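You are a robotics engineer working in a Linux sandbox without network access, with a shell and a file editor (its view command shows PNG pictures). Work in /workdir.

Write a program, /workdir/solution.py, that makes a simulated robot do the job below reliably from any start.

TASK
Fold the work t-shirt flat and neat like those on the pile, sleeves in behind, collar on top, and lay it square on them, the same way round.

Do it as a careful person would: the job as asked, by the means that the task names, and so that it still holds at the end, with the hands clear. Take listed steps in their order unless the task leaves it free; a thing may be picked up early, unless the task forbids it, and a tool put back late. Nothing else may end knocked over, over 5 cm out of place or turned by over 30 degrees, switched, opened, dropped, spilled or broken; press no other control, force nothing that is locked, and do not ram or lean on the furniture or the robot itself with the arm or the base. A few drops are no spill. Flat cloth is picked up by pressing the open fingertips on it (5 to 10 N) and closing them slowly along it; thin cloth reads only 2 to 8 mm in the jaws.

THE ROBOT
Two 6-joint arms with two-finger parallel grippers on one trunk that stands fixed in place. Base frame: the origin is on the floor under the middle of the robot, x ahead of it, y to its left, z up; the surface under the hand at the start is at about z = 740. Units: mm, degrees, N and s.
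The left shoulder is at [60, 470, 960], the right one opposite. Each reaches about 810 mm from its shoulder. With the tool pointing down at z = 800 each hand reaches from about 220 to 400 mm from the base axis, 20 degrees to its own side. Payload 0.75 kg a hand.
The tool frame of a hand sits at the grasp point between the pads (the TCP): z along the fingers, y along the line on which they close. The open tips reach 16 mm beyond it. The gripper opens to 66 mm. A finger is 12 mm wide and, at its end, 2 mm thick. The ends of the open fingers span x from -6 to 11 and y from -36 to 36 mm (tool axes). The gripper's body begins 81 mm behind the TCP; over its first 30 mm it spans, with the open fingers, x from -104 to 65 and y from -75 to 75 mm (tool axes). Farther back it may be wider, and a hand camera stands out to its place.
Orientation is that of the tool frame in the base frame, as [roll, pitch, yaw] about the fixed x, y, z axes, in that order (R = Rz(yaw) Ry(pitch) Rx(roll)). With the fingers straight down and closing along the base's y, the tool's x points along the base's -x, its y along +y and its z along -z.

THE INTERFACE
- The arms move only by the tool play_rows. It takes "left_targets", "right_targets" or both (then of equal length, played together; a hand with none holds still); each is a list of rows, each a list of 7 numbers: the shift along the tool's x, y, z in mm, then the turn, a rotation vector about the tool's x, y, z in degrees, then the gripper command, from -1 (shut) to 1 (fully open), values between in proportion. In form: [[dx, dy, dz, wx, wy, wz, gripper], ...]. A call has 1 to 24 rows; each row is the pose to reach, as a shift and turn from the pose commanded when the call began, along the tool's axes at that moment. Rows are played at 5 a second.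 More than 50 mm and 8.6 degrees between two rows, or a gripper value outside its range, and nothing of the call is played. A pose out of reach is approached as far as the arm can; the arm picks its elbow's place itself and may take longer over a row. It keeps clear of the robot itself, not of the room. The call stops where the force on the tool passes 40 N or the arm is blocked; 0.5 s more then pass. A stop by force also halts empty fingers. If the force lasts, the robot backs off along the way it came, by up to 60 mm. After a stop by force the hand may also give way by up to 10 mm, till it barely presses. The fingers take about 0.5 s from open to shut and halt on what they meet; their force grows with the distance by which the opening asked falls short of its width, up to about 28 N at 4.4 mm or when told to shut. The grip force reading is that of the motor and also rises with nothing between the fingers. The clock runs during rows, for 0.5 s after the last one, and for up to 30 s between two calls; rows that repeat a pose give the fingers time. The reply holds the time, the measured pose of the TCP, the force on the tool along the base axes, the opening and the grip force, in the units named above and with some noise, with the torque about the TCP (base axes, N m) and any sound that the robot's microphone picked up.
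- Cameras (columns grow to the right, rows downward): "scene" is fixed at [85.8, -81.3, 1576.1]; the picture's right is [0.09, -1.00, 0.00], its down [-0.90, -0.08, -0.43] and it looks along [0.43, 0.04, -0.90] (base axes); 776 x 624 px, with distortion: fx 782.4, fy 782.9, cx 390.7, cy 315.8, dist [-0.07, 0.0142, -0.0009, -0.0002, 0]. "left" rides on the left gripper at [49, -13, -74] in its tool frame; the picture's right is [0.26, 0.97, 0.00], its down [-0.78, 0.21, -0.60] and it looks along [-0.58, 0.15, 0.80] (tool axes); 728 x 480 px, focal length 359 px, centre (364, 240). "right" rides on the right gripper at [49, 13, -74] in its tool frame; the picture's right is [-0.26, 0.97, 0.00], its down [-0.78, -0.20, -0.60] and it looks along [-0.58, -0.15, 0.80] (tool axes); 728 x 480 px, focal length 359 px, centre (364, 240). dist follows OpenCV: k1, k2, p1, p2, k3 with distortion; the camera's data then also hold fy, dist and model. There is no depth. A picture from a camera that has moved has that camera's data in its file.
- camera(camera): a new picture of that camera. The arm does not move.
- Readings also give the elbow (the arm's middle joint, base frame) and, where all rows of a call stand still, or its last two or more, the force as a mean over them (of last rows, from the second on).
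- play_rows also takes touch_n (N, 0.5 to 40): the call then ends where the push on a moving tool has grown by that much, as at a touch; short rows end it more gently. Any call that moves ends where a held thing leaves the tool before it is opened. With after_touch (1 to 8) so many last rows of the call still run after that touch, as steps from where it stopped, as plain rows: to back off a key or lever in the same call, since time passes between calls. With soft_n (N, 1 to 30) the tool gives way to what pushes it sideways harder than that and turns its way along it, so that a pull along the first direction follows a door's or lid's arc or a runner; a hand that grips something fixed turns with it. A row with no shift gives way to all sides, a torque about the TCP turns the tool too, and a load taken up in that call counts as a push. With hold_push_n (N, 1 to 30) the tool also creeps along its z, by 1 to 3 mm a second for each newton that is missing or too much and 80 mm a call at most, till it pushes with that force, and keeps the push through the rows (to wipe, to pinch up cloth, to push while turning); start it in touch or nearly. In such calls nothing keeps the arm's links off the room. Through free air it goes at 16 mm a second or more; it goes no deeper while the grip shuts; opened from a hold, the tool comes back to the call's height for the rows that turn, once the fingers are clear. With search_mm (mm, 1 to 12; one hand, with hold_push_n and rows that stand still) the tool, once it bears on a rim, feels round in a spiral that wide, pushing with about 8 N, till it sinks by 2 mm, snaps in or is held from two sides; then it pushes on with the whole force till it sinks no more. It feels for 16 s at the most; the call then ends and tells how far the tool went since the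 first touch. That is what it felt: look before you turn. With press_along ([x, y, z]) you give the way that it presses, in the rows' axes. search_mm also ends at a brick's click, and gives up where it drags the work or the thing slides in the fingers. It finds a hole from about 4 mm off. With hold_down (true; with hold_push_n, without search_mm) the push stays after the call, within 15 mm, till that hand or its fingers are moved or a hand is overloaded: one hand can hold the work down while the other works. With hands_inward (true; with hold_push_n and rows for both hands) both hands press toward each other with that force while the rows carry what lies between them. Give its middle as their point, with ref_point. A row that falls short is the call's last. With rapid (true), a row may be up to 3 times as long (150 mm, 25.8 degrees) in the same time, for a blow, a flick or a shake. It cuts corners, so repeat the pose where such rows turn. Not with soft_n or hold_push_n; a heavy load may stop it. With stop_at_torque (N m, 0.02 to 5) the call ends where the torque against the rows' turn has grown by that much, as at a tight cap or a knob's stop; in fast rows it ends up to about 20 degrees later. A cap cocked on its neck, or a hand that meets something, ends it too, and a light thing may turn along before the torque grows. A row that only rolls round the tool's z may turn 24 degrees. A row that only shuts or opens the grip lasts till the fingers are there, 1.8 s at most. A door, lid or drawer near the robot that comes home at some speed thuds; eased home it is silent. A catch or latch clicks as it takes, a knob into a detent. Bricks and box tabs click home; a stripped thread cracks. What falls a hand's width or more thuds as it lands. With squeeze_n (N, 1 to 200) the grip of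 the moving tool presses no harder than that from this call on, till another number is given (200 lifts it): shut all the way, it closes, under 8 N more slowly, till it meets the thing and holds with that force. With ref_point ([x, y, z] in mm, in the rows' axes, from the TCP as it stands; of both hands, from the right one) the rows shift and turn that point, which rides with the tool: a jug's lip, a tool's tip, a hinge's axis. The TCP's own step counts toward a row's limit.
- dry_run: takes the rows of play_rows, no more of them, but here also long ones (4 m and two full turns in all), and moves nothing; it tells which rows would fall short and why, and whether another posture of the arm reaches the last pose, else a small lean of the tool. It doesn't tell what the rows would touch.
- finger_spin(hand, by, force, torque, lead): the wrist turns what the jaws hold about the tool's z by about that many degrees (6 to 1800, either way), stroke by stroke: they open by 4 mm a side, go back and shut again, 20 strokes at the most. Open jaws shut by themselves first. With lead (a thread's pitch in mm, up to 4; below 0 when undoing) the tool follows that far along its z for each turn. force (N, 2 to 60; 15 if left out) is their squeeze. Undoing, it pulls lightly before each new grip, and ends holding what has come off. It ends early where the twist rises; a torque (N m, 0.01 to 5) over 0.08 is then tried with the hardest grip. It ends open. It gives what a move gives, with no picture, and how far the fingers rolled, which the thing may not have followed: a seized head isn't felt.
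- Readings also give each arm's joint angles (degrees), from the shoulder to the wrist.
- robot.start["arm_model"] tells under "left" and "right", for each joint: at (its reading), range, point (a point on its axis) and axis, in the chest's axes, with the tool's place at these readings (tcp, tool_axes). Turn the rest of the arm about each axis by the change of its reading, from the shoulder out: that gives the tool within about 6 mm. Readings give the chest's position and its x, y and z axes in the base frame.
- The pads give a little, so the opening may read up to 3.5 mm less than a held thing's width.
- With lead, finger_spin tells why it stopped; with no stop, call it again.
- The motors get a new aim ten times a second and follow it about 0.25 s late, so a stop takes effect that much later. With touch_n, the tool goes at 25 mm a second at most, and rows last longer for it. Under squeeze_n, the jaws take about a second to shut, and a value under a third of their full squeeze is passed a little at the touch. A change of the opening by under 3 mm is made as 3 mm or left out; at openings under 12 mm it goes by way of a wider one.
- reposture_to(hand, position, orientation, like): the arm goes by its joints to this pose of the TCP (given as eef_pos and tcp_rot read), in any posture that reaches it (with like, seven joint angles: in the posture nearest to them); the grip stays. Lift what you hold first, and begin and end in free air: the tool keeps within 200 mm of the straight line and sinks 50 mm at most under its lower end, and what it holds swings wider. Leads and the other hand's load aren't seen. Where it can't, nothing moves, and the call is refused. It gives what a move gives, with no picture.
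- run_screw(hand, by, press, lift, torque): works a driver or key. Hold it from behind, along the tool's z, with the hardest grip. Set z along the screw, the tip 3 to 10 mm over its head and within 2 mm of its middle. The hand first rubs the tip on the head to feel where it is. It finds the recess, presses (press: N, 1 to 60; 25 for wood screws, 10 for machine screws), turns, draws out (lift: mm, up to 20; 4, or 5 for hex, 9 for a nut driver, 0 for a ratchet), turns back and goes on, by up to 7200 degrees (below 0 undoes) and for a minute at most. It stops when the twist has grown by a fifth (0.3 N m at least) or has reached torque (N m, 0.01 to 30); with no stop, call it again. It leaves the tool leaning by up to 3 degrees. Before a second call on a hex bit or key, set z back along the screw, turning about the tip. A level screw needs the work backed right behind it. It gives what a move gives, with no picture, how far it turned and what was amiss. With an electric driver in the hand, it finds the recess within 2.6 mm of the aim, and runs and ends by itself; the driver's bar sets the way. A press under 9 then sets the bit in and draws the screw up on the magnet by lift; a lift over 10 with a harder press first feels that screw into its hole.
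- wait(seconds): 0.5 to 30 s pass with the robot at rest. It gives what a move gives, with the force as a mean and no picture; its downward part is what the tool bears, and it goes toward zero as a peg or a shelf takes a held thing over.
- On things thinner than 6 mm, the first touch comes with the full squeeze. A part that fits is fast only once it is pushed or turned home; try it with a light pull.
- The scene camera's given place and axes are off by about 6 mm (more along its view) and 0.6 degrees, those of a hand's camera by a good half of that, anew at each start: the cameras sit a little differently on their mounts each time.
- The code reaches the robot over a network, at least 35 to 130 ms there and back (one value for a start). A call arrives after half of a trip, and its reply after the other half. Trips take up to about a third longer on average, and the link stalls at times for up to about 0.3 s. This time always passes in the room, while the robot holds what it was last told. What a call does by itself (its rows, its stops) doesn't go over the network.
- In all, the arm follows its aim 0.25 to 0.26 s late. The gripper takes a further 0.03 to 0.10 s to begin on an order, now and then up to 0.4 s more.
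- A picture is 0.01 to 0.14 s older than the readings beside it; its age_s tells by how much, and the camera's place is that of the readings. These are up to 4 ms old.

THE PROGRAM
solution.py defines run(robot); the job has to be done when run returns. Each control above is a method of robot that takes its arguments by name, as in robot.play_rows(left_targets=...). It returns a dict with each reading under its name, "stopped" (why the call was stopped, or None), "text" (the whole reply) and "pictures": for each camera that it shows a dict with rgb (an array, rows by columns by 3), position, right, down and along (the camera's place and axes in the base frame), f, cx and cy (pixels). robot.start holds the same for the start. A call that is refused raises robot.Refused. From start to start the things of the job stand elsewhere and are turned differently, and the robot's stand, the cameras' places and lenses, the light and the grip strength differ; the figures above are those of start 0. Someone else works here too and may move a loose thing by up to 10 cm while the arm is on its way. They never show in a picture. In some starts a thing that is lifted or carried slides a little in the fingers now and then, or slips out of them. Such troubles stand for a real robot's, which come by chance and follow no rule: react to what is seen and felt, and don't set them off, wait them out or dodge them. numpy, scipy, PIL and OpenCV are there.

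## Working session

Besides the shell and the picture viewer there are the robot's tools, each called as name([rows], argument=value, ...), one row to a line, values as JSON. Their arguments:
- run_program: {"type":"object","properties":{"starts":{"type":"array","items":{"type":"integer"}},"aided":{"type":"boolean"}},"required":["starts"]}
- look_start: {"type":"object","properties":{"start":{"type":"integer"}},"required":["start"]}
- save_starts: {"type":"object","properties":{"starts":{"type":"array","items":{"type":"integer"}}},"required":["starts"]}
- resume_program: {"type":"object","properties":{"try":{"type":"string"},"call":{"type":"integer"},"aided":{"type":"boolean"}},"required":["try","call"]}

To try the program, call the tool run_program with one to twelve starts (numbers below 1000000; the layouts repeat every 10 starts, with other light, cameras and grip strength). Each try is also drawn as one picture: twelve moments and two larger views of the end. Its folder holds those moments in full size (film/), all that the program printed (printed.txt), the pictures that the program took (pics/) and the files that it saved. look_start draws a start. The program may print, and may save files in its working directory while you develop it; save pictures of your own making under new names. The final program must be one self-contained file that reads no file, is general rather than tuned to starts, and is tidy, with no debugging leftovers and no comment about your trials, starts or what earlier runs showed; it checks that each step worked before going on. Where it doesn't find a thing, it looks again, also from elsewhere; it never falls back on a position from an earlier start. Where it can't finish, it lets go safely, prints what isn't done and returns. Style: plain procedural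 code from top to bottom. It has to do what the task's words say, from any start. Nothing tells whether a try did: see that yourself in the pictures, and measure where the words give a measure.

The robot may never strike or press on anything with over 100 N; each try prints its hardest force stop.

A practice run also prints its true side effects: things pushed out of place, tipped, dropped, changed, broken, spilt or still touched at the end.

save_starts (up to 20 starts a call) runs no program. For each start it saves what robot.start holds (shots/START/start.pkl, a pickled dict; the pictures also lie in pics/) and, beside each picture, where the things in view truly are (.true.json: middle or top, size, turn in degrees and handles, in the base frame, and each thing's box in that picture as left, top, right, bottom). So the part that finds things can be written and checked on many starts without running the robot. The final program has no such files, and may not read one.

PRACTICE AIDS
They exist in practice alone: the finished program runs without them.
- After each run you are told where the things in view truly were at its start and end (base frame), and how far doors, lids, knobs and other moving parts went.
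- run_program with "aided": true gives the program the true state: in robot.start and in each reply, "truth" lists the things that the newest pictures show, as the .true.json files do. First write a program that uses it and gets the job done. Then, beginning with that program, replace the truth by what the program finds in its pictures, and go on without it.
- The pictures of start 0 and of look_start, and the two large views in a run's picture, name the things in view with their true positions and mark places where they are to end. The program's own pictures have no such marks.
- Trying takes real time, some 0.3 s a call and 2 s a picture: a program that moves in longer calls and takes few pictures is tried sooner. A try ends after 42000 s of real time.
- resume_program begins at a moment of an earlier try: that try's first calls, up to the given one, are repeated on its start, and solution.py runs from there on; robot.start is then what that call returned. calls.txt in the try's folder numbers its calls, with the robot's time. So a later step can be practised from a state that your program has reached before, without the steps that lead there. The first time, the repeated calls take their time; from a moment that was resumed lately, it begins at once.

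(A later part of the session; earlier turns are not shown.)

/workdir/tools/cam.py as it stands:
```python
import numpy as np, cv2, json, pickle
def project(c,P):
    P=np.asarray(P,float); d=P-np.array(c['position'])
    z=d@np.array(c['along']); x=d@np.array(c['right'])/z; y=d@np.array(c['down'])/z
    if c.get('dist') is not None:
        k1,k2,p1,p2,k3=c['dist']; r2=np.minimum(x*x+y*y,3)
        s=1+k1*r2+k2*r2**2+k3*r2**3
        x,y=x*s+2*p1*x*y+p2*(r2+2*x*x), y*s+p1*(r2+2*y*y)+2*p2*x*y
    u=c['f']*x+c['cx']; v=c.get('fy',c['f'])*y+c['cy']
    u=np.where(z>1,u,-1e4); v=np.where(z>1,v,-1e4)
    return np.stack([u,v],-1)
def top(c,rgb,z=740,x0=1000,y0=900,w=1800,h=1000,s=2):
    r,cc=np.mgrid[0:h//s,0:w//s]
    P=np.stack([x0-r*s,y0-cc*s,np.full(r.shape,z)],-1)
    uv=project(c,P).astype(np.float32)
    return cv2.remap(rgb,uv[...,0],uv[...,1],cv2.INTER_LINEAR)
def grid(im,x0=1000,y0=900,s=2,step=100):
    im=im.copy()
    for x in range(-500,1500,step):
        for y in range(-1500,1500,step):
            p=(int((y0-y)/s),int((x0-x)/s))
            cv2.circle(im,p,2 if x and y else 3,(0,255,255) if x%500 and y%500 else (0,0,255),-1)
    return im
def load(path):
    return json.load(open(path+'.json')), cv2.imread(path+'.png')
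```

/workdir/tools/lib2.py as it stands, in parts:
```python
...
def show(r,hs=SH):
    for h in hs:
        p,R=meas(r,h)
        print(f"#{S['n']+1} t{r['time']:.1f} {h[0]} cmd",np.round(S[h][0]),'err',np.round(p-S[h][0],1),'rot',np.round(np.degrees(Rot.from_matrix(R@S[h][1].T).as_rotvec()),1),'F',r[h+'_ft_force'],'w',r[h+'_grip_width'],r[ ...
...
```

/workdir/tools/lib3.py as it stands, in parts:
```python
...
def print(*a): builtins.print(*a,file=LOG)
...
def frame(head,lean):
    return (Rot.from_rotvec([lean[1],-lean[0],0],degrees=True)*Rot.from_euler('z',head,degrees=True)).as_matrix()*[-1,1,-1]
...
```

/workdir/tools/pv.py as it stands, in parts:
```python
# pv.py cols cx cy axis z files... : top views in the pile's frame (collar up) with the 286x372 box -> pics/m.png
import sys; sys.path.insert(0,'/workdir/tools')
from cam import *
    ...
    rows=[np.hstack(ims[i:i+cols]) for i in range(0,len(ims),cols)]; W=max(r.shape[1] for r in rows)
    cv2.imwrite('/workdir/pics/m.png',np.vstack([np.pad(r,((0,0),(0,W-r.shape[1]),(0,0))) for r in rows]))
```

run_program(starts=[0,1,2,3,4,5,6,7,8,9], aided=true)

```text
start 0: the program ran to its end; ended at 32 s after 19 calls; force stops 0; side effects: none; picture: runs/041_start0/film.png
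truly, at the start (base frame, mm): work t-shirt middle [479.0, -78.0, 782.0], its own corners (two of the hem, then the upper outer ends) [[448.0, -24.0, 742.0], [388.0, -80.0, 741.0], [519.0, -139.0, 741.0], [373.0, 32.0, 741.0]], the middle of its top edge [506.0, -73.0, 748.0], 13% lying open; folded work shirt middle [501.0, -427.0, 769.0], turned -69.0 degrees
truly, at the end (base frame, mm): work t-shirt middle [479.0, -78.0, 782.0], its own corners (two of the hem, then the upper outer ends) [[448.0, -24.0, 742.0], [388.0, -80.0, 741.0], [519.0, -139.0, 741.0], [373.0, 32.0, 741.0]], the middle of its top edge [506.0, -73.0, 748.0], 13% lying open; folded work shirt middle [501.0, -427.0, 769.0], turned -69.0 degrees; folded work shirt middle [505.0, -438.0, 749.0], turned -71.0 degrees

start 1: the program ran to its end; ended at 33 s after 19 calls; force stops 0; side effects: none; picture: runs/041_start1/film.png
truly, at the start (base frame, mm): work t-shirt middle [374.0, 172.0, 782.0], its own corners (two of the hem, then the upper outer ends) [[331.0, 218.0, 742.0], [286.0, 149.0, 741.0], [427.0, 123.0, 741.0], [245.0, 254.0, 741.0]], the middle of its top edge [399.0, 183.0, 748.0], 13% lying open; folded work shirt middle [399.0, -268.0, 769.0], turned -80.0 degrees; folded work shirt middle [404.0, -267.0, 749.0], turned -83.0 degrees
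truly, at the end (base frame, mm): work t-shirt middle [374.0, 172.0, 782.0], its own corners (two of the hem, then the upper outer ends) [[331.0, 218.0, 742.0], [286.0, 149.0, 741.0], [427.0, 123.0, 741.0], [245.0, 254.0, 741.0]], the middle of its top edge [399.0, 183.0, 748.0], 13% lying open; folded work shirt middle [399.0, -268.0, 769.0], turned -80.0 degrees; folded work shirt middle [404.0, -267.0, 749.0], turned -83.0 degrees

start 2: the program ran to its end; ended at 32 s after 19 calls; force stops 0; side effects: none; picture: runs/041_start2/film.png
truly, at the start (base frame, mm): work t-shirt middle [353.0, 138.0, 782.0], its own corners (two of the hem, then the upper outer ends) [[338.0, 199.0, 742.0], [265.0, 161.0, 741.0], [375.0, 69.0, 741.0], [280.0, 273.0, 741.0]], the middle of its top edge [380.0, 136.0, 748.0], 13% lying open; folded work shirt middle [399.0, -308.0, 769.0], turned -74.0 degrees; folded work shirt middle [404.0, -314.0, 749.0], turned -76.0 degrees
truly, at the end (base frame, mm): work t-shirt middle [353.0, 138.0, 782.0], its own corners (two of the hem, then the upper outer ends) [[338.0, 199.0, 742.0], [265.0, 161.0, 741.0], [375.0, 69.0, 741.0], [280.0, 273.0, 741.0]], the middle of its top edge [380.0, 136.0, 748.0], 13% lying open; folded work shirt middle [399.0, -308.0, 769.0], turned -74.0 degrees; folded work shirt middle [404.0, -314.0, 749.0], turned -76.0 degrees

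start 3: the program ran to its end; ended at 32 s after 19 calls; force stops 0; side effects: none; picture: runs/041_start3/film.png
truly, at the start (base frame, mm): work t-shirt middle [439.0, -140.0, 782.0], its own corners (two of the hem, then the upper outer ends) [[433.0, -77.0, 742.0], [355.0, -103.0, 741.0], [450.0, -211.0, 741.0], [388.0, 5.0, 741.0]], the middle of its top edge [466.0, -146.0, 748.0], 13% lying open; folded work shirt middle [491.0, -438.0, 769.0], turned -102.0 degrees; folded work shirt middle [493.0, -444.0, 749.0], turned -105.0 degrees
truly, at the end (base frame, mm): work t-shirt middle [439.0, -140.0, 782.0], its own corners (two of the hem, then the upper outer ends) [[433.0, -77.0, 742.0], [355.0, -103.0, 741.0], [450.0, -211.0, 741.0], [388.0, 5.0, 741.0]], the middle of its top edge [466.0, -146.0, 748.0], 13% lying open; folded work shirt middle [491.0, -438.0, 769.0], turned -102.0 degrees; folded work shirt middle [493.0, -444.0, 749.0], turned -105.0 degrees

start 4: the program ran to its end; ended at 32 s after 19 calls; force stops 0; side effects: none; picture: runs/041_start4/film.png
truly, at the start (base frame, mm): work t-shirt middle [444.0, 129.0, 782.0], its own corners (two of the hem, then the upper outer ends) [[434.0, 191.0, 742.0], [358.0, 159.0, 741.0], [460.0, 59.0, 741.0], [382.0, 270.0, 741.0]], the middle of its top edge [471.0, 125.0, 748.0], 13% lying open; folded work shirt middle [452.0, -245.0, 769.0], turned -80.0 degrees; folded work shirt middle [457.0, -244.0, 749.0], turned -82.0 degrees
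truly, at the end (base frame, mm): work t-shirt middle [444.0, 129.0, 782.0], its own corners (two of the hem, then the upper outer ends) [[434.0, 191.0, 742.0], [358.0, 159.0, 741.0], [460.0, 59.0, 741.0], [382.0, 270.0, 741.0]], the middle of its top edge [471.0, 125.0, 748.0], 13% lying open; folded work shirt middle [452.0, -245.0, 769.0], turned -80.0 degrees; folded work shirt middle [457.0, -244.0, 749.0], turned -82.0 degrees

start 5: the program ran to its end; ended at 32 s after 19 calls; force stops 0; side effects: none; picture: runs/041_start5/film.png
truly, at the start (base frame, mm): work t-shirt middle [418.0, -7.0, 782.0], its own corners (two of the hem, then the upper outer ends) [[408.0, 55.0, 742.0], [332.0, 23.0, 741.0], [435.0, -77.0, 741.0], [355.0, 133.0, 741.0]], the middle of its top edge [445.0, -11.0, 748.0], 13% lying open; folded work shirt middle [385.0, -465.0, 769.0], turned -87.0 degrees; folded work shirt middle [390.0, -471.0, 749.0], turned -90.0 degrees
truly, at the end (base frame, mm): work t-shirt middle [418.0, -7.0, 782.0], its own corners (two of the hem, then the upper outer ends) [[408.0, 55.0, 742.0], [332.0, 23.0, 741.0], [435.0, -77.0, 741.0], [355.0, 133.0, 741.0]], the middle of its top edge [445.0, -11.0, 748.0], 13% lying open; folded work shirt middle [385.0, -465.0, 769.0], turned -87.0 degrees; folded work shirt middle [390.0, -471.0, 749.0], turned -90.0 degrees

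start 6: the program ran to its end; ended at 32 s after 19 calls; force stops 0; side effects: none; picture: runs/041_start6/film.png
truly, at the start (base frame, mm): work t-shirt middle [414.0, -26.0, 782.0], its own corners (two of the hem, then the upper outer ends) [[418.0, 37.0, 742.0], [336.0, 22.0, 741.0], [415.0, -99.0, 741.0], [384.0, 124.0, 741.0]], the middle of its top edge [440.0, -36.0, 746.0], 13% lying open; folded work shirt middle [403.0, -433.0, 769.0], turned -98.0 degrees; folded work shirt middle [407.0, -444.0, 749.0], turned -101.0 degrees
truly, at the end (base frame, mm): work t-shirt middle [414.0, -26.0, 782.0], its own corners (two of the hem, then the upper outer ends) [[418.0, 37.0, 742.0], [336.0, 22.0, 741.0], [415.0, -99.0, 741.0], [384.0, 124.0, 741.0]], the middle of its top edge [440.0, -36.0, 746.0], 13% lying open; folded work shirt middle [403.0, -433.0, 769.0], turned -98.0 degrees; folded work shirt middle [407.0, -444.0, 749.0], turned -101.0 degrees

start 7: the program ran to its end; ended at 34 s after 19 calls; force stops 0; side effects: none; picture: runs/041_start7/film.png
truly, at the start (base frame, mm): work t-shirt middle [376.0, 81.0, 782.0], its own corners (two of the hem, then the upper outer ends) [[364.0, 143.0, 742.0], [289.0, 108.0, 741.0], [395.0, 12.0, 741.0], [310.0, 220.0, 741.0]], the middle of its top edge [404.0, 78.0, 748.0], 13% lying open; folded work shirt middle [405.0, -367.0, 769.0], turned -103.0 degrees; folded work shirt middle [407.0, -373.0, 749.0], turned -105.0 degrees
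truly, at the end (base frame, mm): work t-shirt middle [376.0, 81.0, 782.0], its own corners (two of the hem, then the upper outer ends) [[364.0, 143.0, 742.0], [289.0, 108.0, 741.0], [395.0, 12.0, 741.0], [310.0, 220.0, 741.0]], the middle of its top edge [404.0, 78.0, 748.0], 13% lying open; folded work shirt middle [405.0, -367.0, 769.0], turned -103.0 degrees; folded work shirt middle [407.0, -373.0, 749.0], turned -105.0 degrees

start 8: the program ran to its end; ended at 32 s after 19 calls; force stops 0; side effects: none; picture: runs/041_start8/film.png
truly, at the start (base frame, mm): work t-shirt middle [394.0, -4.0, 782.0], its own corners (two of the hem, then the upper outer ends) [[388.0, 59.0, 742.0], [310.0, 31.0, 741.0], [407.0, -75.0, 741.0], [340.0, 140.0, 741.0]], the middle of its top edge [421.0, -9.0, 748.0], 13% lying open; folded work shirt middle [411.0, -416.0, 769.0], turned -78.0 degrees; folded work shirt middle [416.0, -417.0, 749.0], turned -81.0 degrees
truly, at the end (base frame, mm): work t-shirt middle [394.0, -4.0, 782.0], its own corners (two of the hem, then the upper outer ends) [[388.0, 59.0, 742.0], [310.0, 31.0, 741.0], [407.0, -75.0, 741.0], [340.0, 140.0, 741.0]], the middle of its top edge [421.0, -9.0, 748.0], 13% lying open; folded work shirt middle [411.0, -416.0, 769.0], turned -78.0 degrees; folded work shirt middle [416.0, -417.0, 749.0], turned -81.0 degrees

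start 9: the program ran to its end; ended at 33 s after 19 calls; force stops 0; side effects: none; picture: runs/041_start9/film.png
truly, at the start (base frame, mm): work t-shirt middle [478.0, 14.0, 782.0], its own corners (two of the hem, then the upper outer ends) [[463.0, 75.0, 742.0], [390.0, 38.0, 741.0], [499.0, -55.0, 741.0], [406.0, 150.0, 741.0]], the middle of its top edge [505.0, 12.0, 748.0], 13% lying open; folded work shirt middle [455.0, -424.0, 769.0], turned -100.0 degrees; folded work shirt middle [458.0, -433.0, 749.0], turned -103.0 degrees
truly, at the end (base frame, mm): work t-shirt middle [478.0, 14.0, 782.0], its own corners (two of the hem, then the upper outer ends) [[463.0, 75.0, 742.0], [390.0, 38.0, 741.0], [499.0, -55.0, 741.0], [406.0, 150.0, 741.0]], the middle of its top edge [505.0, 12.0, 748.0], 13% lying open; folded work shirt middle [455.0, -424.0, 769.0], turned -100.0 degrees; folded work shirt middle [458.0, -433.0, 749.0], turned -103.0 degrees
```

```bash
cd /workdir; ls runs/041_start0/pics | tr '\n' ' '; cat runs/041_start0/pics/005_scene.json 2>/dev/null | head -c 900; echo; cat > /tmp/v.py <<'E'
import sys; sys.path.insert(0,'/workdir/tools')
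from cam import *
import glob
ims=[]
for s in range(10):
    F=sorted(glob.glob(f'/workdir/runs/041_start{s}/pics/*.png'))
    sc=[f for f in F if 'scene' in f][-1]; L=[f for f in F if 'left' in f and '000_' not in f]; R=[f for f in F if 'right' in f and '000_' not in f]
    out=None
    for f in (L[0],R[0],sc):
        c,im=load(f[:-4]); t=top(c,im,s=4); m=top(c,np.ones(im.shape[:2],np.float32),s=4)>.99
        out=t if out is None else np.where(m[...,None],t,out)
    out=grid(out,s=4); cv2.putText(out,str(s),(5,20),0,.7,(0,0,255),2); ims.append(out)
ims+= [0*ims[0]]*2
cv2.imwrite('/workdir/pics/m.png',np.vstack([np.hstack(ims[i:i+3]) for i in range(0,12,3)]))
E
python3 /tmp/v.py
```

```text
000_left.json 000_left.png 000_right.json 000_right.png 000_scene.json 000_scene.png 002_scene.json 002_scene.png 004_left.json 004_left.png 005_right.json 005_right.png 008_left.json 008_left.png 009_right.json 009_right.png 013_left.json 013_left.png 014_right.json 014_right.png 018_left.json 018_left.png 019_right.json 019_right.png 022_left.json 022_left.png 023_right.json 023_right.png 
```

View /workdir/pics/m.png

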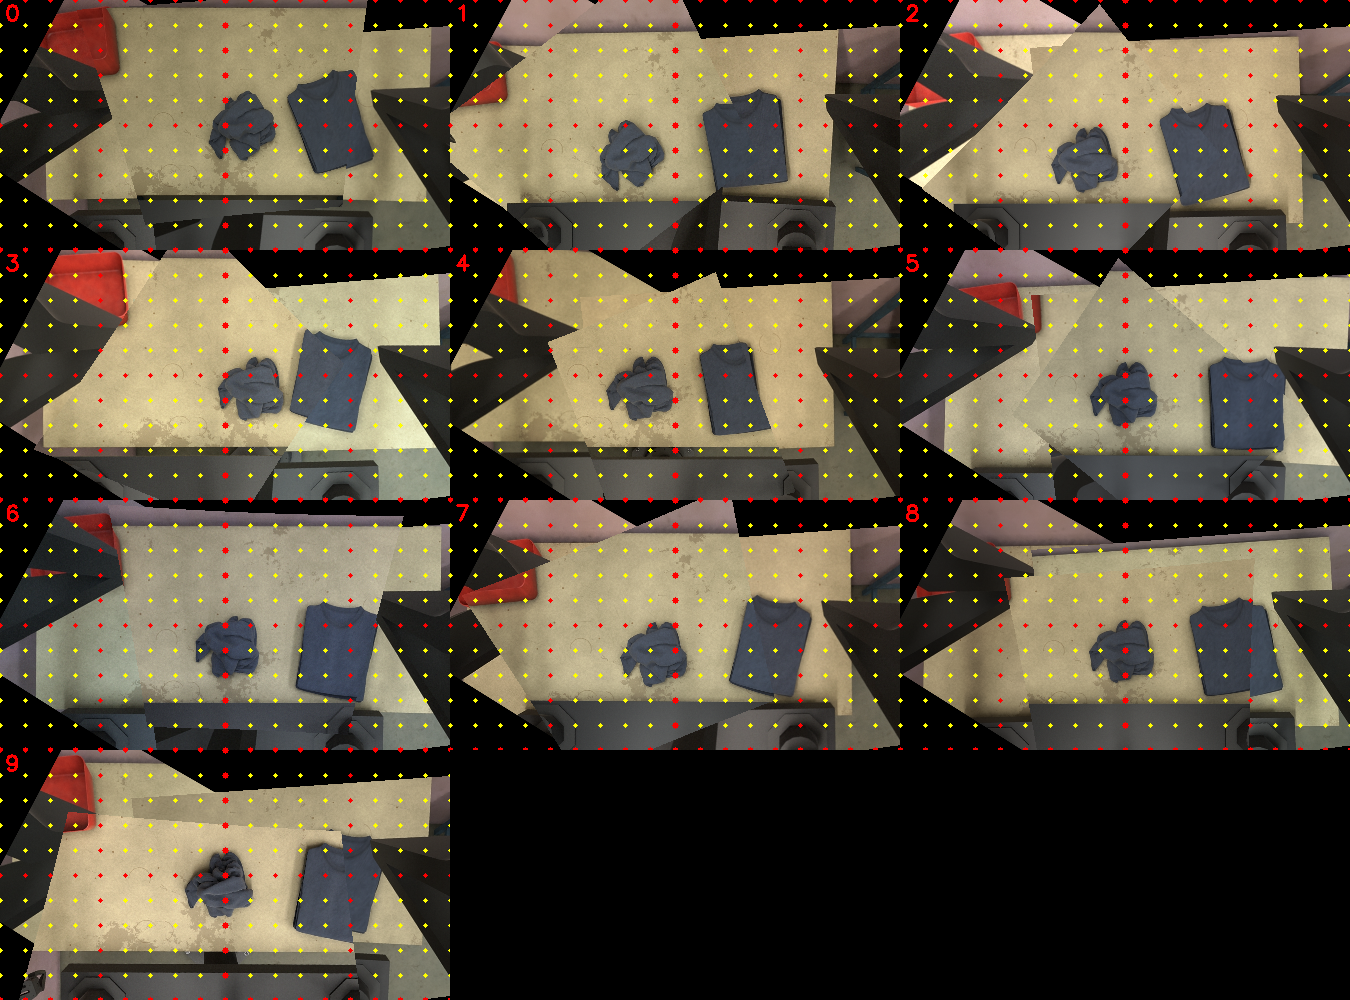

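```bash
cd /workdir
mkdir -p src; cat > src/a_head.py <<'E'
"""Folds the t-shirt like those on the pile and lays it on them. Units: mm and degrees, base frame."""
import cv2
import numpy as np
from scipy.optimize import least_squares
from scipy.spatial.transform import Rotation

TABLE = 740.0
PILE_TOP = 779.0
SHOULDER = {'left': np.array([60.0, 470, 960]), 'right': np.array([60.0, -470, 960])}
HANDS = ('left', 'right')

state = {}


class Trouble(Exception):
    """A step did not work."""


# ---------------------------------------------------------------- plane geometry

def way(deg):
    return np.array([np.cos(np.radians(deg)), np.sin(np.radians(deg))])


def bearing(v):
    return np.degrees(np.arctan2(v[1], v[0]))


def wrap(deg):
    return (deg + 180) % 360 - 180


def turned(deg, r):
    r = np.asarray(r, float)
    c, s = np.cos(np.radians(deg)), np.sin(np.radians(deg))
    return np.stack([c * r[..., 0] - s * r[..., 1], s * r[..., 0] + c * r[..., 1]], -1)


def placed(pose, r):
    """Point r of a thing whose pose is (x, y, turn)."""
    return pose[..., :2] + turned(pose[..., 2], r)


def relative(pose, p):
    return turned(-pose[2], np.asarray(p, float) - pose[:2])


def at(xy, z):
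    xy = np.asarray(xy, float)
    return np.concatenate([xy, np.broadcast_to(z, xy.shape[:-1])[..., None]], -1)

E
cat > src/c_vision.py <<'E'

# ---------------------------------------------------------------- pictures and the map of the table

CELL = 2.0
MAP_CORNER = np.array([1000.0, 900.0])
MAP_XY = MAP_CORNER - CELL * np.moveaxis(np.mgrid[0:450, 0:900], 0, -1)


def cell_of(xy):
    return (MAP_CORNER - np.asarray(xy, float)) / CELL


def project(view, points):
    d = (points - view['position']) @ view['axes'].T
    x, y = np.moveaxis(d[..., :2] / np.maximum(d[..., 2:], 1), -1, 0)
    k1, k2, p1, p2, k3 = view['dist']
    r2 = np.minimum(x * x + y * y, 3)
    s = 1 + r2 * (k1 + r2 * (k2 + r2 * k3))
    bent = np.stack([x * s + 2 * p1 * x * y + p2 * (r2 + 2 * x * x),
                     y * s + 2 * p2 * x * y + p1 * (r2 + 2 * y * y)], -1)
    return bent * view['focal'] + view['centre']


def sample(view, image, xy, z):
    """The values of one of a view's images at the points xy of the level z."""
    uv = np.clip(project(view, at(xy, z)), -9, 9999).astype(np.float32)
    return cv2.remap(image, uv[..., 0], uv[..., 1], cv2.INTER_LINEAR)


def corrected(view, change):
    """The view with its camera turned by change[:3] and shifted by change[3:]."""
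    turn = Rotation.from_rotvec(change[:3], degrees=True).as_matrix()
    return {**view, 'axes': view['axes'] @ turn.T, 'position': view['position'] + change[3:]}


def read_picture(picture):
    """Camera data, and each pixel's kind: 1 cloth, -1 table, 0 anything else."""
    view = {'position': np.array(picture['position'], float),
            'axes': np.array([picture[k] for k in ('right', 'down', 'along')], float),
            'focal': np.array([picture['f'], picture.get('fy', picture['f'])]),
            'centre': np.array([picture['cx'], picture['cy']]),
            'dist': np.zeros(5) if picture.get('dist') is None else picture['dist']}
    colour = np.log(cv2.GaussianBlur(np.asarray(picture['rgb'], np.float32), (0, 0), 1.0) + 8)
    grey = colour.mean(2)
    colour -= np.median(colour[grey > np.percentile(grey, 85)], 0)
    blue, green = colour[..., 2] - colour[..., 0], colour[..., 1] - colour[..., 0]
    light = colour.mean(2)
    table = (np.abs(blue) < 0.11) & (np.abs(green) < 0.08) & (light > -0.6)
    return {**view, 'grey': grey, 'blue': blue, 'light': light, 'table': table}


def table_texture(view):
    """The grain of the bare table as seen from above, and where it shows."""
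    bare = cv2.morphologyEx(view['table'].astype(np.uint8), cv2.MORPH_CLOSE, np.ones((5, 5)))
    bare = cv2.erode(bare, np.ones((7, 7))).astype(np.float32)
    shown = (sample(view, bare, MAP_XY, TABLE) > 0.99).astype(np.float32)

    def mean(image, size):
        return cv2.GaussianBlur(image * shown, (0, 0), size) / (cv2.GaussianBlur(shown, (0, 0), size) + 1e-3)

    grey = sample(view, view['grey'], MAP_XY, TABLE)
    grain = (mean(grey, 0.8) - mean(grey, 4)) * shown
    return grain / (np.sqrt(mean(grain ** 2, 6)) + 0.004), shown


def match_texture(view, reference, reach, half=20):
    """Pixels of the view and the points of the table that they show."""
    grain, shown = table_texture(view)
    padded = np.pad(reference, reach + half)
    pairs = []
    for r in range(half, grain.shape[0] - half, half):
        for c in range(half, grain.shape[1] - half, half):
            patch = np.s_[r - half:r + half, c - half:c + half]
            if shown[patch].mean() < 0.8 or reference[r, c] == 0:
                continue
            size = 2 * (reach + half)
            score = cv2.matchTemplate(padded[r:r + size, c:c + size], grain[patch], cv2.TM_CCORR)
            i, j = np.unravel_index(score[1:-1, 1:-1].argmax(), (2 * reach - 1,) * 2)
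            peak = np.maximum(score[i:i + 3, j:j + 3] - 0.6 * score[i + 1, j + 1], 0)
            if score[i + 1, j + 1] > 0.2 * 4 * half ** 2:
                shift = np.array([i + peak.sum(1) @ [0, 1, 2] / peak.sum(), j + peak.sum(0) @ [0, 1, 2] / peak.sum()])
                pairs.append([MAP_XY[r, c], MAP_XY[r, c] - CELL * (shift - reach)])
    pairs = np.reshape(pairs, (-1, 2, 2))
    return project(view, at(pairs[:, 0], TABLE)), at(pairs[:, 1], TABLE)


def register(view, reference):
    """The change of a hand camera's pose that lays its picture on the reference, with the matches; or None."""
    change = np.zeros(6)
    for reach, scale in ((45, 2), (8, 1)):
        pixels, points = match_texture(corrected(view, change), reference, reach)
        if len(points) < 8:
            return None

        def misfit(x):
            return np.r_[(project(corrected(view, x), points) - pixels).ravel(), x[:3] / 8, x[3:] / 12]

        for loss, size in (('soft_l1', 5), ('cauchy', scale)):
            change = least_squares(misfit, change, loss=loss, f_scale=size).x
    good = np.linalg.norm(project(corrected(view, change), points) - pixels, axis=1) < 2.5
    return (change, pixels[good], points[good]) if good.sum() >= max(8, len(good) / 2) else None
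E
cat > tools/dev.py <<'E'
import glob,json,os,re,time,sys
for f in sorted(glob.glob('/workdir/src/[a-d]_*.py')): exec(compile(open(f).read(),f,'exec'))
np.set_printoptions(suppress=True,linewidth=200,precision=1)
def picture(f):
    f=f.replace('.png',''); c=json.load(open(f+'.json')); c['rgb']=cv2.imread(f+'.png')[...,::-1].copy(); return c
def pics(run,cam=''): return sorted(glob.glob(f'/workdir/runs/{run}/pics/*{cam}.png'))
def grid(ims,cols):
    h=max(i.shape[0] for i in ims); w=max(i.shape[1] for i in ims)
    ims=[np.pad(i if i.ndim==3 else np.dstack([i]*3),((0,h-i.shape[0]),(0,w-i.shape[1]),(0,0))) for i in ims]; ims+=[0*ims[0]]*(-len(ims)%cols)
    cv2.imwrite('/workdir/pics/m.png',np.vstack([np.hstack(ims[i:i+cols]) for i in range(0,len(ims),cols)]))
E
cat runs/041_start0/pics/004_left.json | head -c 900; echo
cat > /tmp/r.py <<'E'
exec(open('/workdir/tools/dev.py').read())
for s in (0,1,4,5,9):
    F=pics(f'041_start{s}'); sc=read_picture(picture([f for f in F if 'scene' in f][-1])); ref,_=table_texture(sc)
    for h in HANDS:
      for f in [f for f in F if h in f]:
        t=time.time(); v=read_picture(picture(f)); r=register(v,ref)
        # tool frame from camera axes
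        M=np.array([[.26,.97,0],[-.78,.21,-.6],[-.58,.15,.8]]) if h=='left' else np.array([[-.26,.97,0],[-.78,-.2,-.6],[-.58,-.15,.8]])
        tipc=M@(np.array([0,0,16])-[49,-13 if h=='left' else 13,-74])
        tip=lambda v:v['position']+v['axes'].T@tipc
        print(s,os.path.basename(f)[:-4].ljust(10),np.round(tip(v)),None if r is None else (len(r[1]),r[0],'tip',tip(corrected(v,r[0]))-tip(v)),round(time.time()-t,1))
E
python3 /tmp/r.py | sed 's/array//g'
```

```text
{"position": [374.1, 272.2, 1409.0], "right": [-0.5202, -0.8531, 0.04], "down": [-0.8535, 0.5176, -0.0609], "along": [0.0312, -0.0659, -0.9974], "f": 359.1, "cx": 364.0, "cy": 240.0, "age_s": 0.038}
0 000_left   [ 286.   47. 1052.] (164, ([ 1.8,  0.1, -1.6,  8.1,  6.5, -0.4]), 'tip', ([ 8.3,  8. , -0. ])) 0.4
0 004_left   [ 388.  259. 1308.] (167, ([ 2.1,  0. , -1.2, 12.1, -1. ,  3.4]), 'tip', ([11.7,  2.4,  3. ])) 0.3
0 008_left   [454. 104. 990.] (69, ([ 1.5, -0.2, -1.7, 12.7,  3.2,  1.5]), 'tip', ([13.2,  6.2,  1.6])) 0.3
0 013_left   [500.  57. 945.] (84, ([ 1.9,  0.1, -1.6,  7.9,  9.6, -1. ]), 'tip', ([ 7.3, 10.6, -1.7])) 0.3
0 018_left   [348. 253. 944.] (103, ([ 1.6,  0.7, -1.7,  7.4,  6.3,  1.8]), 'tip', ([6.6, 7.4, 1.6])) 0.3
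0 022_left   [424. -61. 947.] (51, ([ 1.6, -0.3, -1.7, 12.3,  3.3,  0.1]), 'tip', ([13.3,  6.2,  0.5])) 0.3
0 000_right  [ 308. -171. 1065.] (108, ([-0.4, -0.8,  3.7, 12.4,  4.4, -1.6]), 'tip', ([14.5,  6.9, -0.8])) 0.3
0 005_right  [ 411. -425. 1315.] (127, ([-2.6, -1.1,  2.3,  2.9,  8.9, -2.9]), 'tip', ([ 4.8,  5. , -2.7])) 0.3
0 009_right  [ 487. -318.  987.] (8, ([-1.7, -1.2,  3.4,  5. ,  7.7, -0.3]), 'tip', ([ 7.4,  3.7, -0.5])) 0.2
0 014_right  [ 585. -318.  923.] (50, ([-1.2, -0.6,  3.6, 10.3, 12.6,  4.2]), 'tip', ([8.5, 9. , 3. ])) 0.3
0 019_right  [298.  -2. 947.] (114, ([-0.3, -0.8,  3.8, 12.4,  3.3, -0.5]), 'tip', ([14.4,  6.2,  0.3])) 0.3
0 023_right  [ 329. -554.  940.] (25, ([-0.6,  0. ,  3.9, 14.6,  7. , -1.3]), 'tip', ([15.2,  9.3, -1.2])) 0.2
1 000_left   [ 362.  372. 1077.] (132, ([ 2.7, -3.1,  0.8, -3.9, -2.2,  1.9]), 'tip', ([0.7, 2.7, 5.3])) 0.3
1 004_left   [ 387.  254. 1307.] (184, ([ 0.4, -3.2,  2.5, -4.7, -1.5, 11.3]), 'tip', ([ 1.4,  0. , 12.2])) 0.3
1 008_left   [454. 100. 982.] (58, ([ 0.7, -3.5, -0.1,  2.1, -7.2, 11.7]), 'tip', ([ 8.4, -6. , 11.5])) 0.3
1 013_left   [499.  57. 942.] (71, ([ 1.1, -3.6,  0.9, -2.6, -2.2,  1.2]), 'tip', ([2.6, 0.4, 5. ])) 0.3
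1 018_left   [352. 253. 945.] (97, ([ 1.5, -3.4, -0.4, -1.5, -3.7,  1.9]), 'tip', ([ 3.8, -1.8,  5.3])) 0.3
1 022_left   [427. -65. 943.] (32, ([-0.1, -3.5,  0.8,  1.8, -7.6,  9.7]), 'tip', ([ 7.8, -7.7,  9.8])) 0.3
1 000_right  [351.   3. 967.] (72, ([ -0.2,   4.8,   1.5,  21.6, -14.6,  11.5]), 'tip', ([ 14.3, -13.8,   7.8])) 0.3
1 005_right  [ 408. -428. 1317.] (94, ([ 1.8,  3.6,  3.1, 20.5, -0.7,  3.1]), 'tip', ([13.5,  3.1,  2.7])) 0.3
1 009_right  [ 485. -323.  991.] (16, ([ 2.5,  4.3, -0.7, 20.9, -4.5,  3. ]), 'tip', ([13.3,  0.2,  4.5])) 0.2
1 014_right  [ 585. -320.  923.] (20, ([ 3.2,  4.7,  0.5, 25.2, -4.8,  4. ]), 'tip', ([17.7, -0.2,  9. ])) 0.3
1 019_right  [297.  -0. 948.] (79, ([ -0.5,   5. ,   0.2,  22.2, -12.8,  11.9]), 'tip', ([ 14.2, -13.4,   8.1])) 0.3
1 023_right  [ 324. -556.  938.] None 0.1
4 000_left   [ 294.  198. 1077.] (68, ([-3.8,  1.5,  4.2, -5.5, -6.2,  8.4]), 'tip', ([-8.8, -8.9,  6.3])) 0.3
4 004_left   [ 388.  257. 1307.] (91, ([-5. ,  1.5,  1.1, -1. , -0.5, 11.6]), 'tip', ([-3.4, -9.1, 12.7])) 0.3
4 008_left   [454. 100. 983.] (34, ([-4.9,  2.3,  4.7,  4.8,  1.3, 11.1]), 'tip', ([ 0.6, -8.2, 11.5])) 0.2
4 013_left   [502.  55. 943.] (53, ([-4.5,  1.4,  4.2, -4.1, -2.7,  6.6]), 'tip', ([-4.8, -4.5,  6.4])) 0.3
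4 018_left   [350. 252. 944.] (48, ([-4. ,  0.7,  5.9, -3.1, -7.3,  7.5]), 'tip', ([-5.4, -8.9,  6.2])) 0.3
4 022_left   [425. -65. 947.] (24, ([-4.3,  3.4,  3.8,  6.2, -0.7, 12.4]), 'tip', ([-0.7, -8.5, 11.8])) 0.3
4 000_right  [ 275.  -84. 1051.] (48, ([-3.1, -5. ,  2.6,  2.3,  1.7, -8.3]), 'tip', ([10.6, -0.6, -2.9])) 0.3
4 005_right  [ 409. -426. 1315.] (54, ([-5.2, -0.6, -1.1, -0.6, -3.9, -1. ]), 'tip', ([  0.4, -13.4,  -1.1])) 0.3
4 009_right  [ 486. -319.  987.] None 0.1
4 014_right  [ 586. -318.  921.] (23, ([-5.5, -1.3,  3.3,  1. ,  2.6,  4.8]), 'tip', ([ 0.7, -7.6,  0.3])) 0.2
4 019_right  [298.   0. 945.] (61, ([-2.9, -5.2,  3.5,  1.4,  1.6, -8.2]), 'tip', ([10.1,  0.5, -2.8])) 0.3
4 023_right  [ 326. -553.  939.] None 0.1
5 000_left   [ 284.   53. 1034.] (104, ([ 0. , -2.9, -2.7,  3.5, -2.5, -6.9]), 'tip', ([ 8.7, -4.9, -4.4])) 0.3
5 004_left   [ 388.  261. 1306.] (151, ([  2.1,  -3. ,  -0.9,   3.3, -10.5,  -0.2]), 'tip', ([ 8.4, -7. ,  0.2])) 0.3
5 008_left   [453. 101. 982.] (61, ([  1.6,  -3.4,  -3.3,  -1.5, -12.4,  -2.1]), 'tip', ([ 5. , -9.2, -2.3])) 0.3
5 013_left   [498.  57. 944.] (64, ([ 1.3, -3.2, -2.7,  6.6, -4.8, -6.4]), 'tip', ([10.3, -6. , -3.2])) 0.3
5 018_left   [348. 252. 943.] (53, ([ 1.1, -2.7, -3.9,  6.3,  1.1, -6.8]), 'tip', ([11.3, -0.7, -4.2])) 0.2
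5 022_left   [425. -65. 945.] (47, ([  0.8,  -3.5,  -2.6,  -4. , -10.9,  -3.7]), 'tip', ([ 3. , -9.7, -3.3])) 0.2
5 000_right  [ 355. -220. 1007.] (59, ([ 3.2,  1.5, -0.3,  1.5, -6.1,  9.8]), 'tip', ([-1. , -1.2,  8. ])) 0.3
5 005_right  [ 410. -424. 1318.] (148, ([ 2. , -0.3,  2.5,  1.2, -4.4,  9.2]), 'tip', ([ 1.3, -0.2,  9.6])) 0.4
5 009_right  [ 489. -320.  990.] (30, ([ 3.1,  0.8, -0.7,  7.7, -6.5,  8.4]), 'tip', ([ 6.2, -0.8,  8.7])) 0.3
5 014_right  [ 587. -317.  922.] (66, ([  4.3,   0.4,   0.1,   9.5, -12.1,   3.5]), 'tip', ([ 8.9, -5.7,  7.2])) 0.3
5 019_right  [299.   0. 944.] (79, ([ 2.1,  2.6,  0. ,  4.2, -6.3, 10.3]), 'tip', ([ 0.2, -3. ,  7.8])) 0.3
5 023_right  [ 325. -554.  943.] None 0.1
9 000_left   [ 355.  221. 1011.] (101, ([  0.8,  -1.5,   0.1, -15.1,  -2.2,  -2. ]), 'tip', ([-12.9,  -1. ,  -0.5])) 0.3
9 004_left   [ 390.  257. 1308.] (176, ([ -0. ,  -0.4,   0.3, -10. ,  -4.8,   6.7]), 'tip', ([-9.1, -4.7,  6.8])) 0.4
9 008_left   [455. 102. 983.] (63, ([  0.2,  -0.8,  -0.1, -11.9,  -5.7,   0.1]), 'tip', ([-10.6,  -5.3,  -0. ])) 0.3
9 013_left   [499.  54. 945.] (37, ([  0.5,  -1.5,   0.3, -13.5,  -4.5,  -4.2]), 'tip', ([-11.3,  -3.4,  -2.7])) 0.3
9 018_left   [350. 251. 944.] (84, ([  0.8,  -1.4,  -0. , -14.9,  -1.4,  -2.7]), 'tip', ([-12.6,  -0.3,  -1.3])) 0.3
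9 022_left   [427. -64. 943.] (41, ([  0.2,  -0.8,   0.2, -13.8,  -7.7,  -2.4]), 'tip', ([-12.4,  -7.3,  -2.4])) 0.3
9 000_right  [ 334. -111.  969.] (56, ([  1.2,   5.3,  -2.4,  -2.8, -10.1,  11.1]), 'tip', ([-11.9, -10. ,   6.8])) 0.3
9 005_right  [ 409. -426. 1316.] (130, ([  3.5,   2.5,   1.8, -11.7, -14.8,   2.5]), 'tip', ([-16.4,  -8.1,   2.6])) 0.3
9 009_right  [ 487. -318.  990.] (20, ([  4. ,   4.3,  -2.5,  -5.1, -18.9,  -1.1]), 'tip', ([-12.6, -11. ,   0.6])) 0.3
9 014_right  [ 589. -319.  920.] (48, ([  4.1,   3.6,  -1.5, -11.2, -13.2,   0.1]), 'tip', ([-15.3,  -6.2,   5.3])) 0.3
9 019_right  [297.  -0. 942.] (45, ([  0.1,   5.2,  -2. ,  -1.7, -10. ,   9.4]), 'tip', ([-10.6, -11.3,   5.3])) 0.3
9 023_right  [ 330. -553.  940.] None 0.1
```

```bash
cd /workdir
python3 - <<'E'
import re
s=open('/workdir/src/c_vision.py').read()
a=s.index("    colour = np.log(cv2.GaussianBlur"); b=s.index("def table_texture")
s=s[:a]+'''    colour = np.log(cv2.GaussianBlur(np.asarray(picture['rgb'], np.float32), (0, 0), 1.0) + 8)
    top = sample(view, colour, MAP_XY[110:380:3, 150:750:3], TABLE).reshape(-1, 3)
    top = top[top.min(1) > 0]
    colour -= np.median(top[top.sum(1) >= np.percentile(top.sum(1), 75)], 0)
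    blue, green = colour[..., 2] - colour[..., 0], colour[..., 1] - colour[..., 0]
    light = colour.mean(2)
    table = (np.abs(blue) < 0.11) & (np.abs(green) < 0.08) & (light > -0.6)
    return {**view, 'grey': light, 'blue': blue, 'green': green, 'table': table}


'''+s[b:]
open('/workdir/src/c_vision.py','w').write(s)
E
cat > /tmp/r.py <<'E'
exec(open('/workdir/tools/dev.py').read())
ims=[]; acc={h:[] for h in HANDS}
for s in range(10):
    F=pics(f'041_start{s}')
    for h in HANDS:
        fs=[f for f in F if h in f]
        acc[h].append(np.max([read_picture(picture(f))['grey'] for f in fs],0)<-.9)
    if s in (1,3,6,8):
        for f in ([f for f in F if 'scene' in f][-1],[f for f in F if 'left' in f][1],[f for f in F if 'right' in f][1]):
            v=read_picture(picture(f)); im=cv2.applyColorMap(np.clip((v['blue']+.1)/.8*255,0,255).astype(np.uint8),cv2.COLORMAP_JET); im[v['table']]=255
            ims.append(cv2.resize(im,(480,320)))
for h in HANDS:
    im=(np.mean(acc[h],0)*200+55*np.max(acc[h],0)).astype(np.uint8); im=np.dstack([im]*3); im[::50,::2]=(0,0,255); im[::2,::50]=(0,0,255); ims.append(cv2.resize(im,(480,320),interpolation=cv2.INTER_AREA))
    m=np.max(acc[h],0); print(h,[(r,np.flatnonzero(np.diff(np.r_[0,m[r],0])).tolist()) for r in range(100,480,30)])
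grid(ims,3)
E
python3 /tmp/r.py
```

```text
left [(100, []), (130, [0, 244]), (160, [0, 256]), (190, [0, 248, 475, 500]), (220, [0, 234, 465, 566]), (250, [0, 219, 465, 629]), (280, [0, 204, 470, 684, 687, 689]), (310, [0, 189, 475, 728]), (340, [0, 174, 481, 728]), (370, [0, 159, 486, 728]), (400, [0, 144, 491, 613, 634, 728]), (430, [0, 129, 496, 629, 674, 728]), (460, [0, 114, 501, 728])]
right [(100, []), (130, [468, 470, 472, 663]), (160, [463, 728]), (190, [222, 245, 473, 728]), (220, [162, 268, 487, 728]), (250, [101, 264, 502, 728]), (280, [41, 258, 516, 728]), (310, [0, 253, 531, 695, 718, 728]), (340, [0, 247, 545, 728]), (370, [0, 242, 559, 728]), (400, [0, 70, 110, 236, 574, 728]), (430, [0, 58, 95, 231, 588, 728]), (460, [0, 225, 602, 728])]
```

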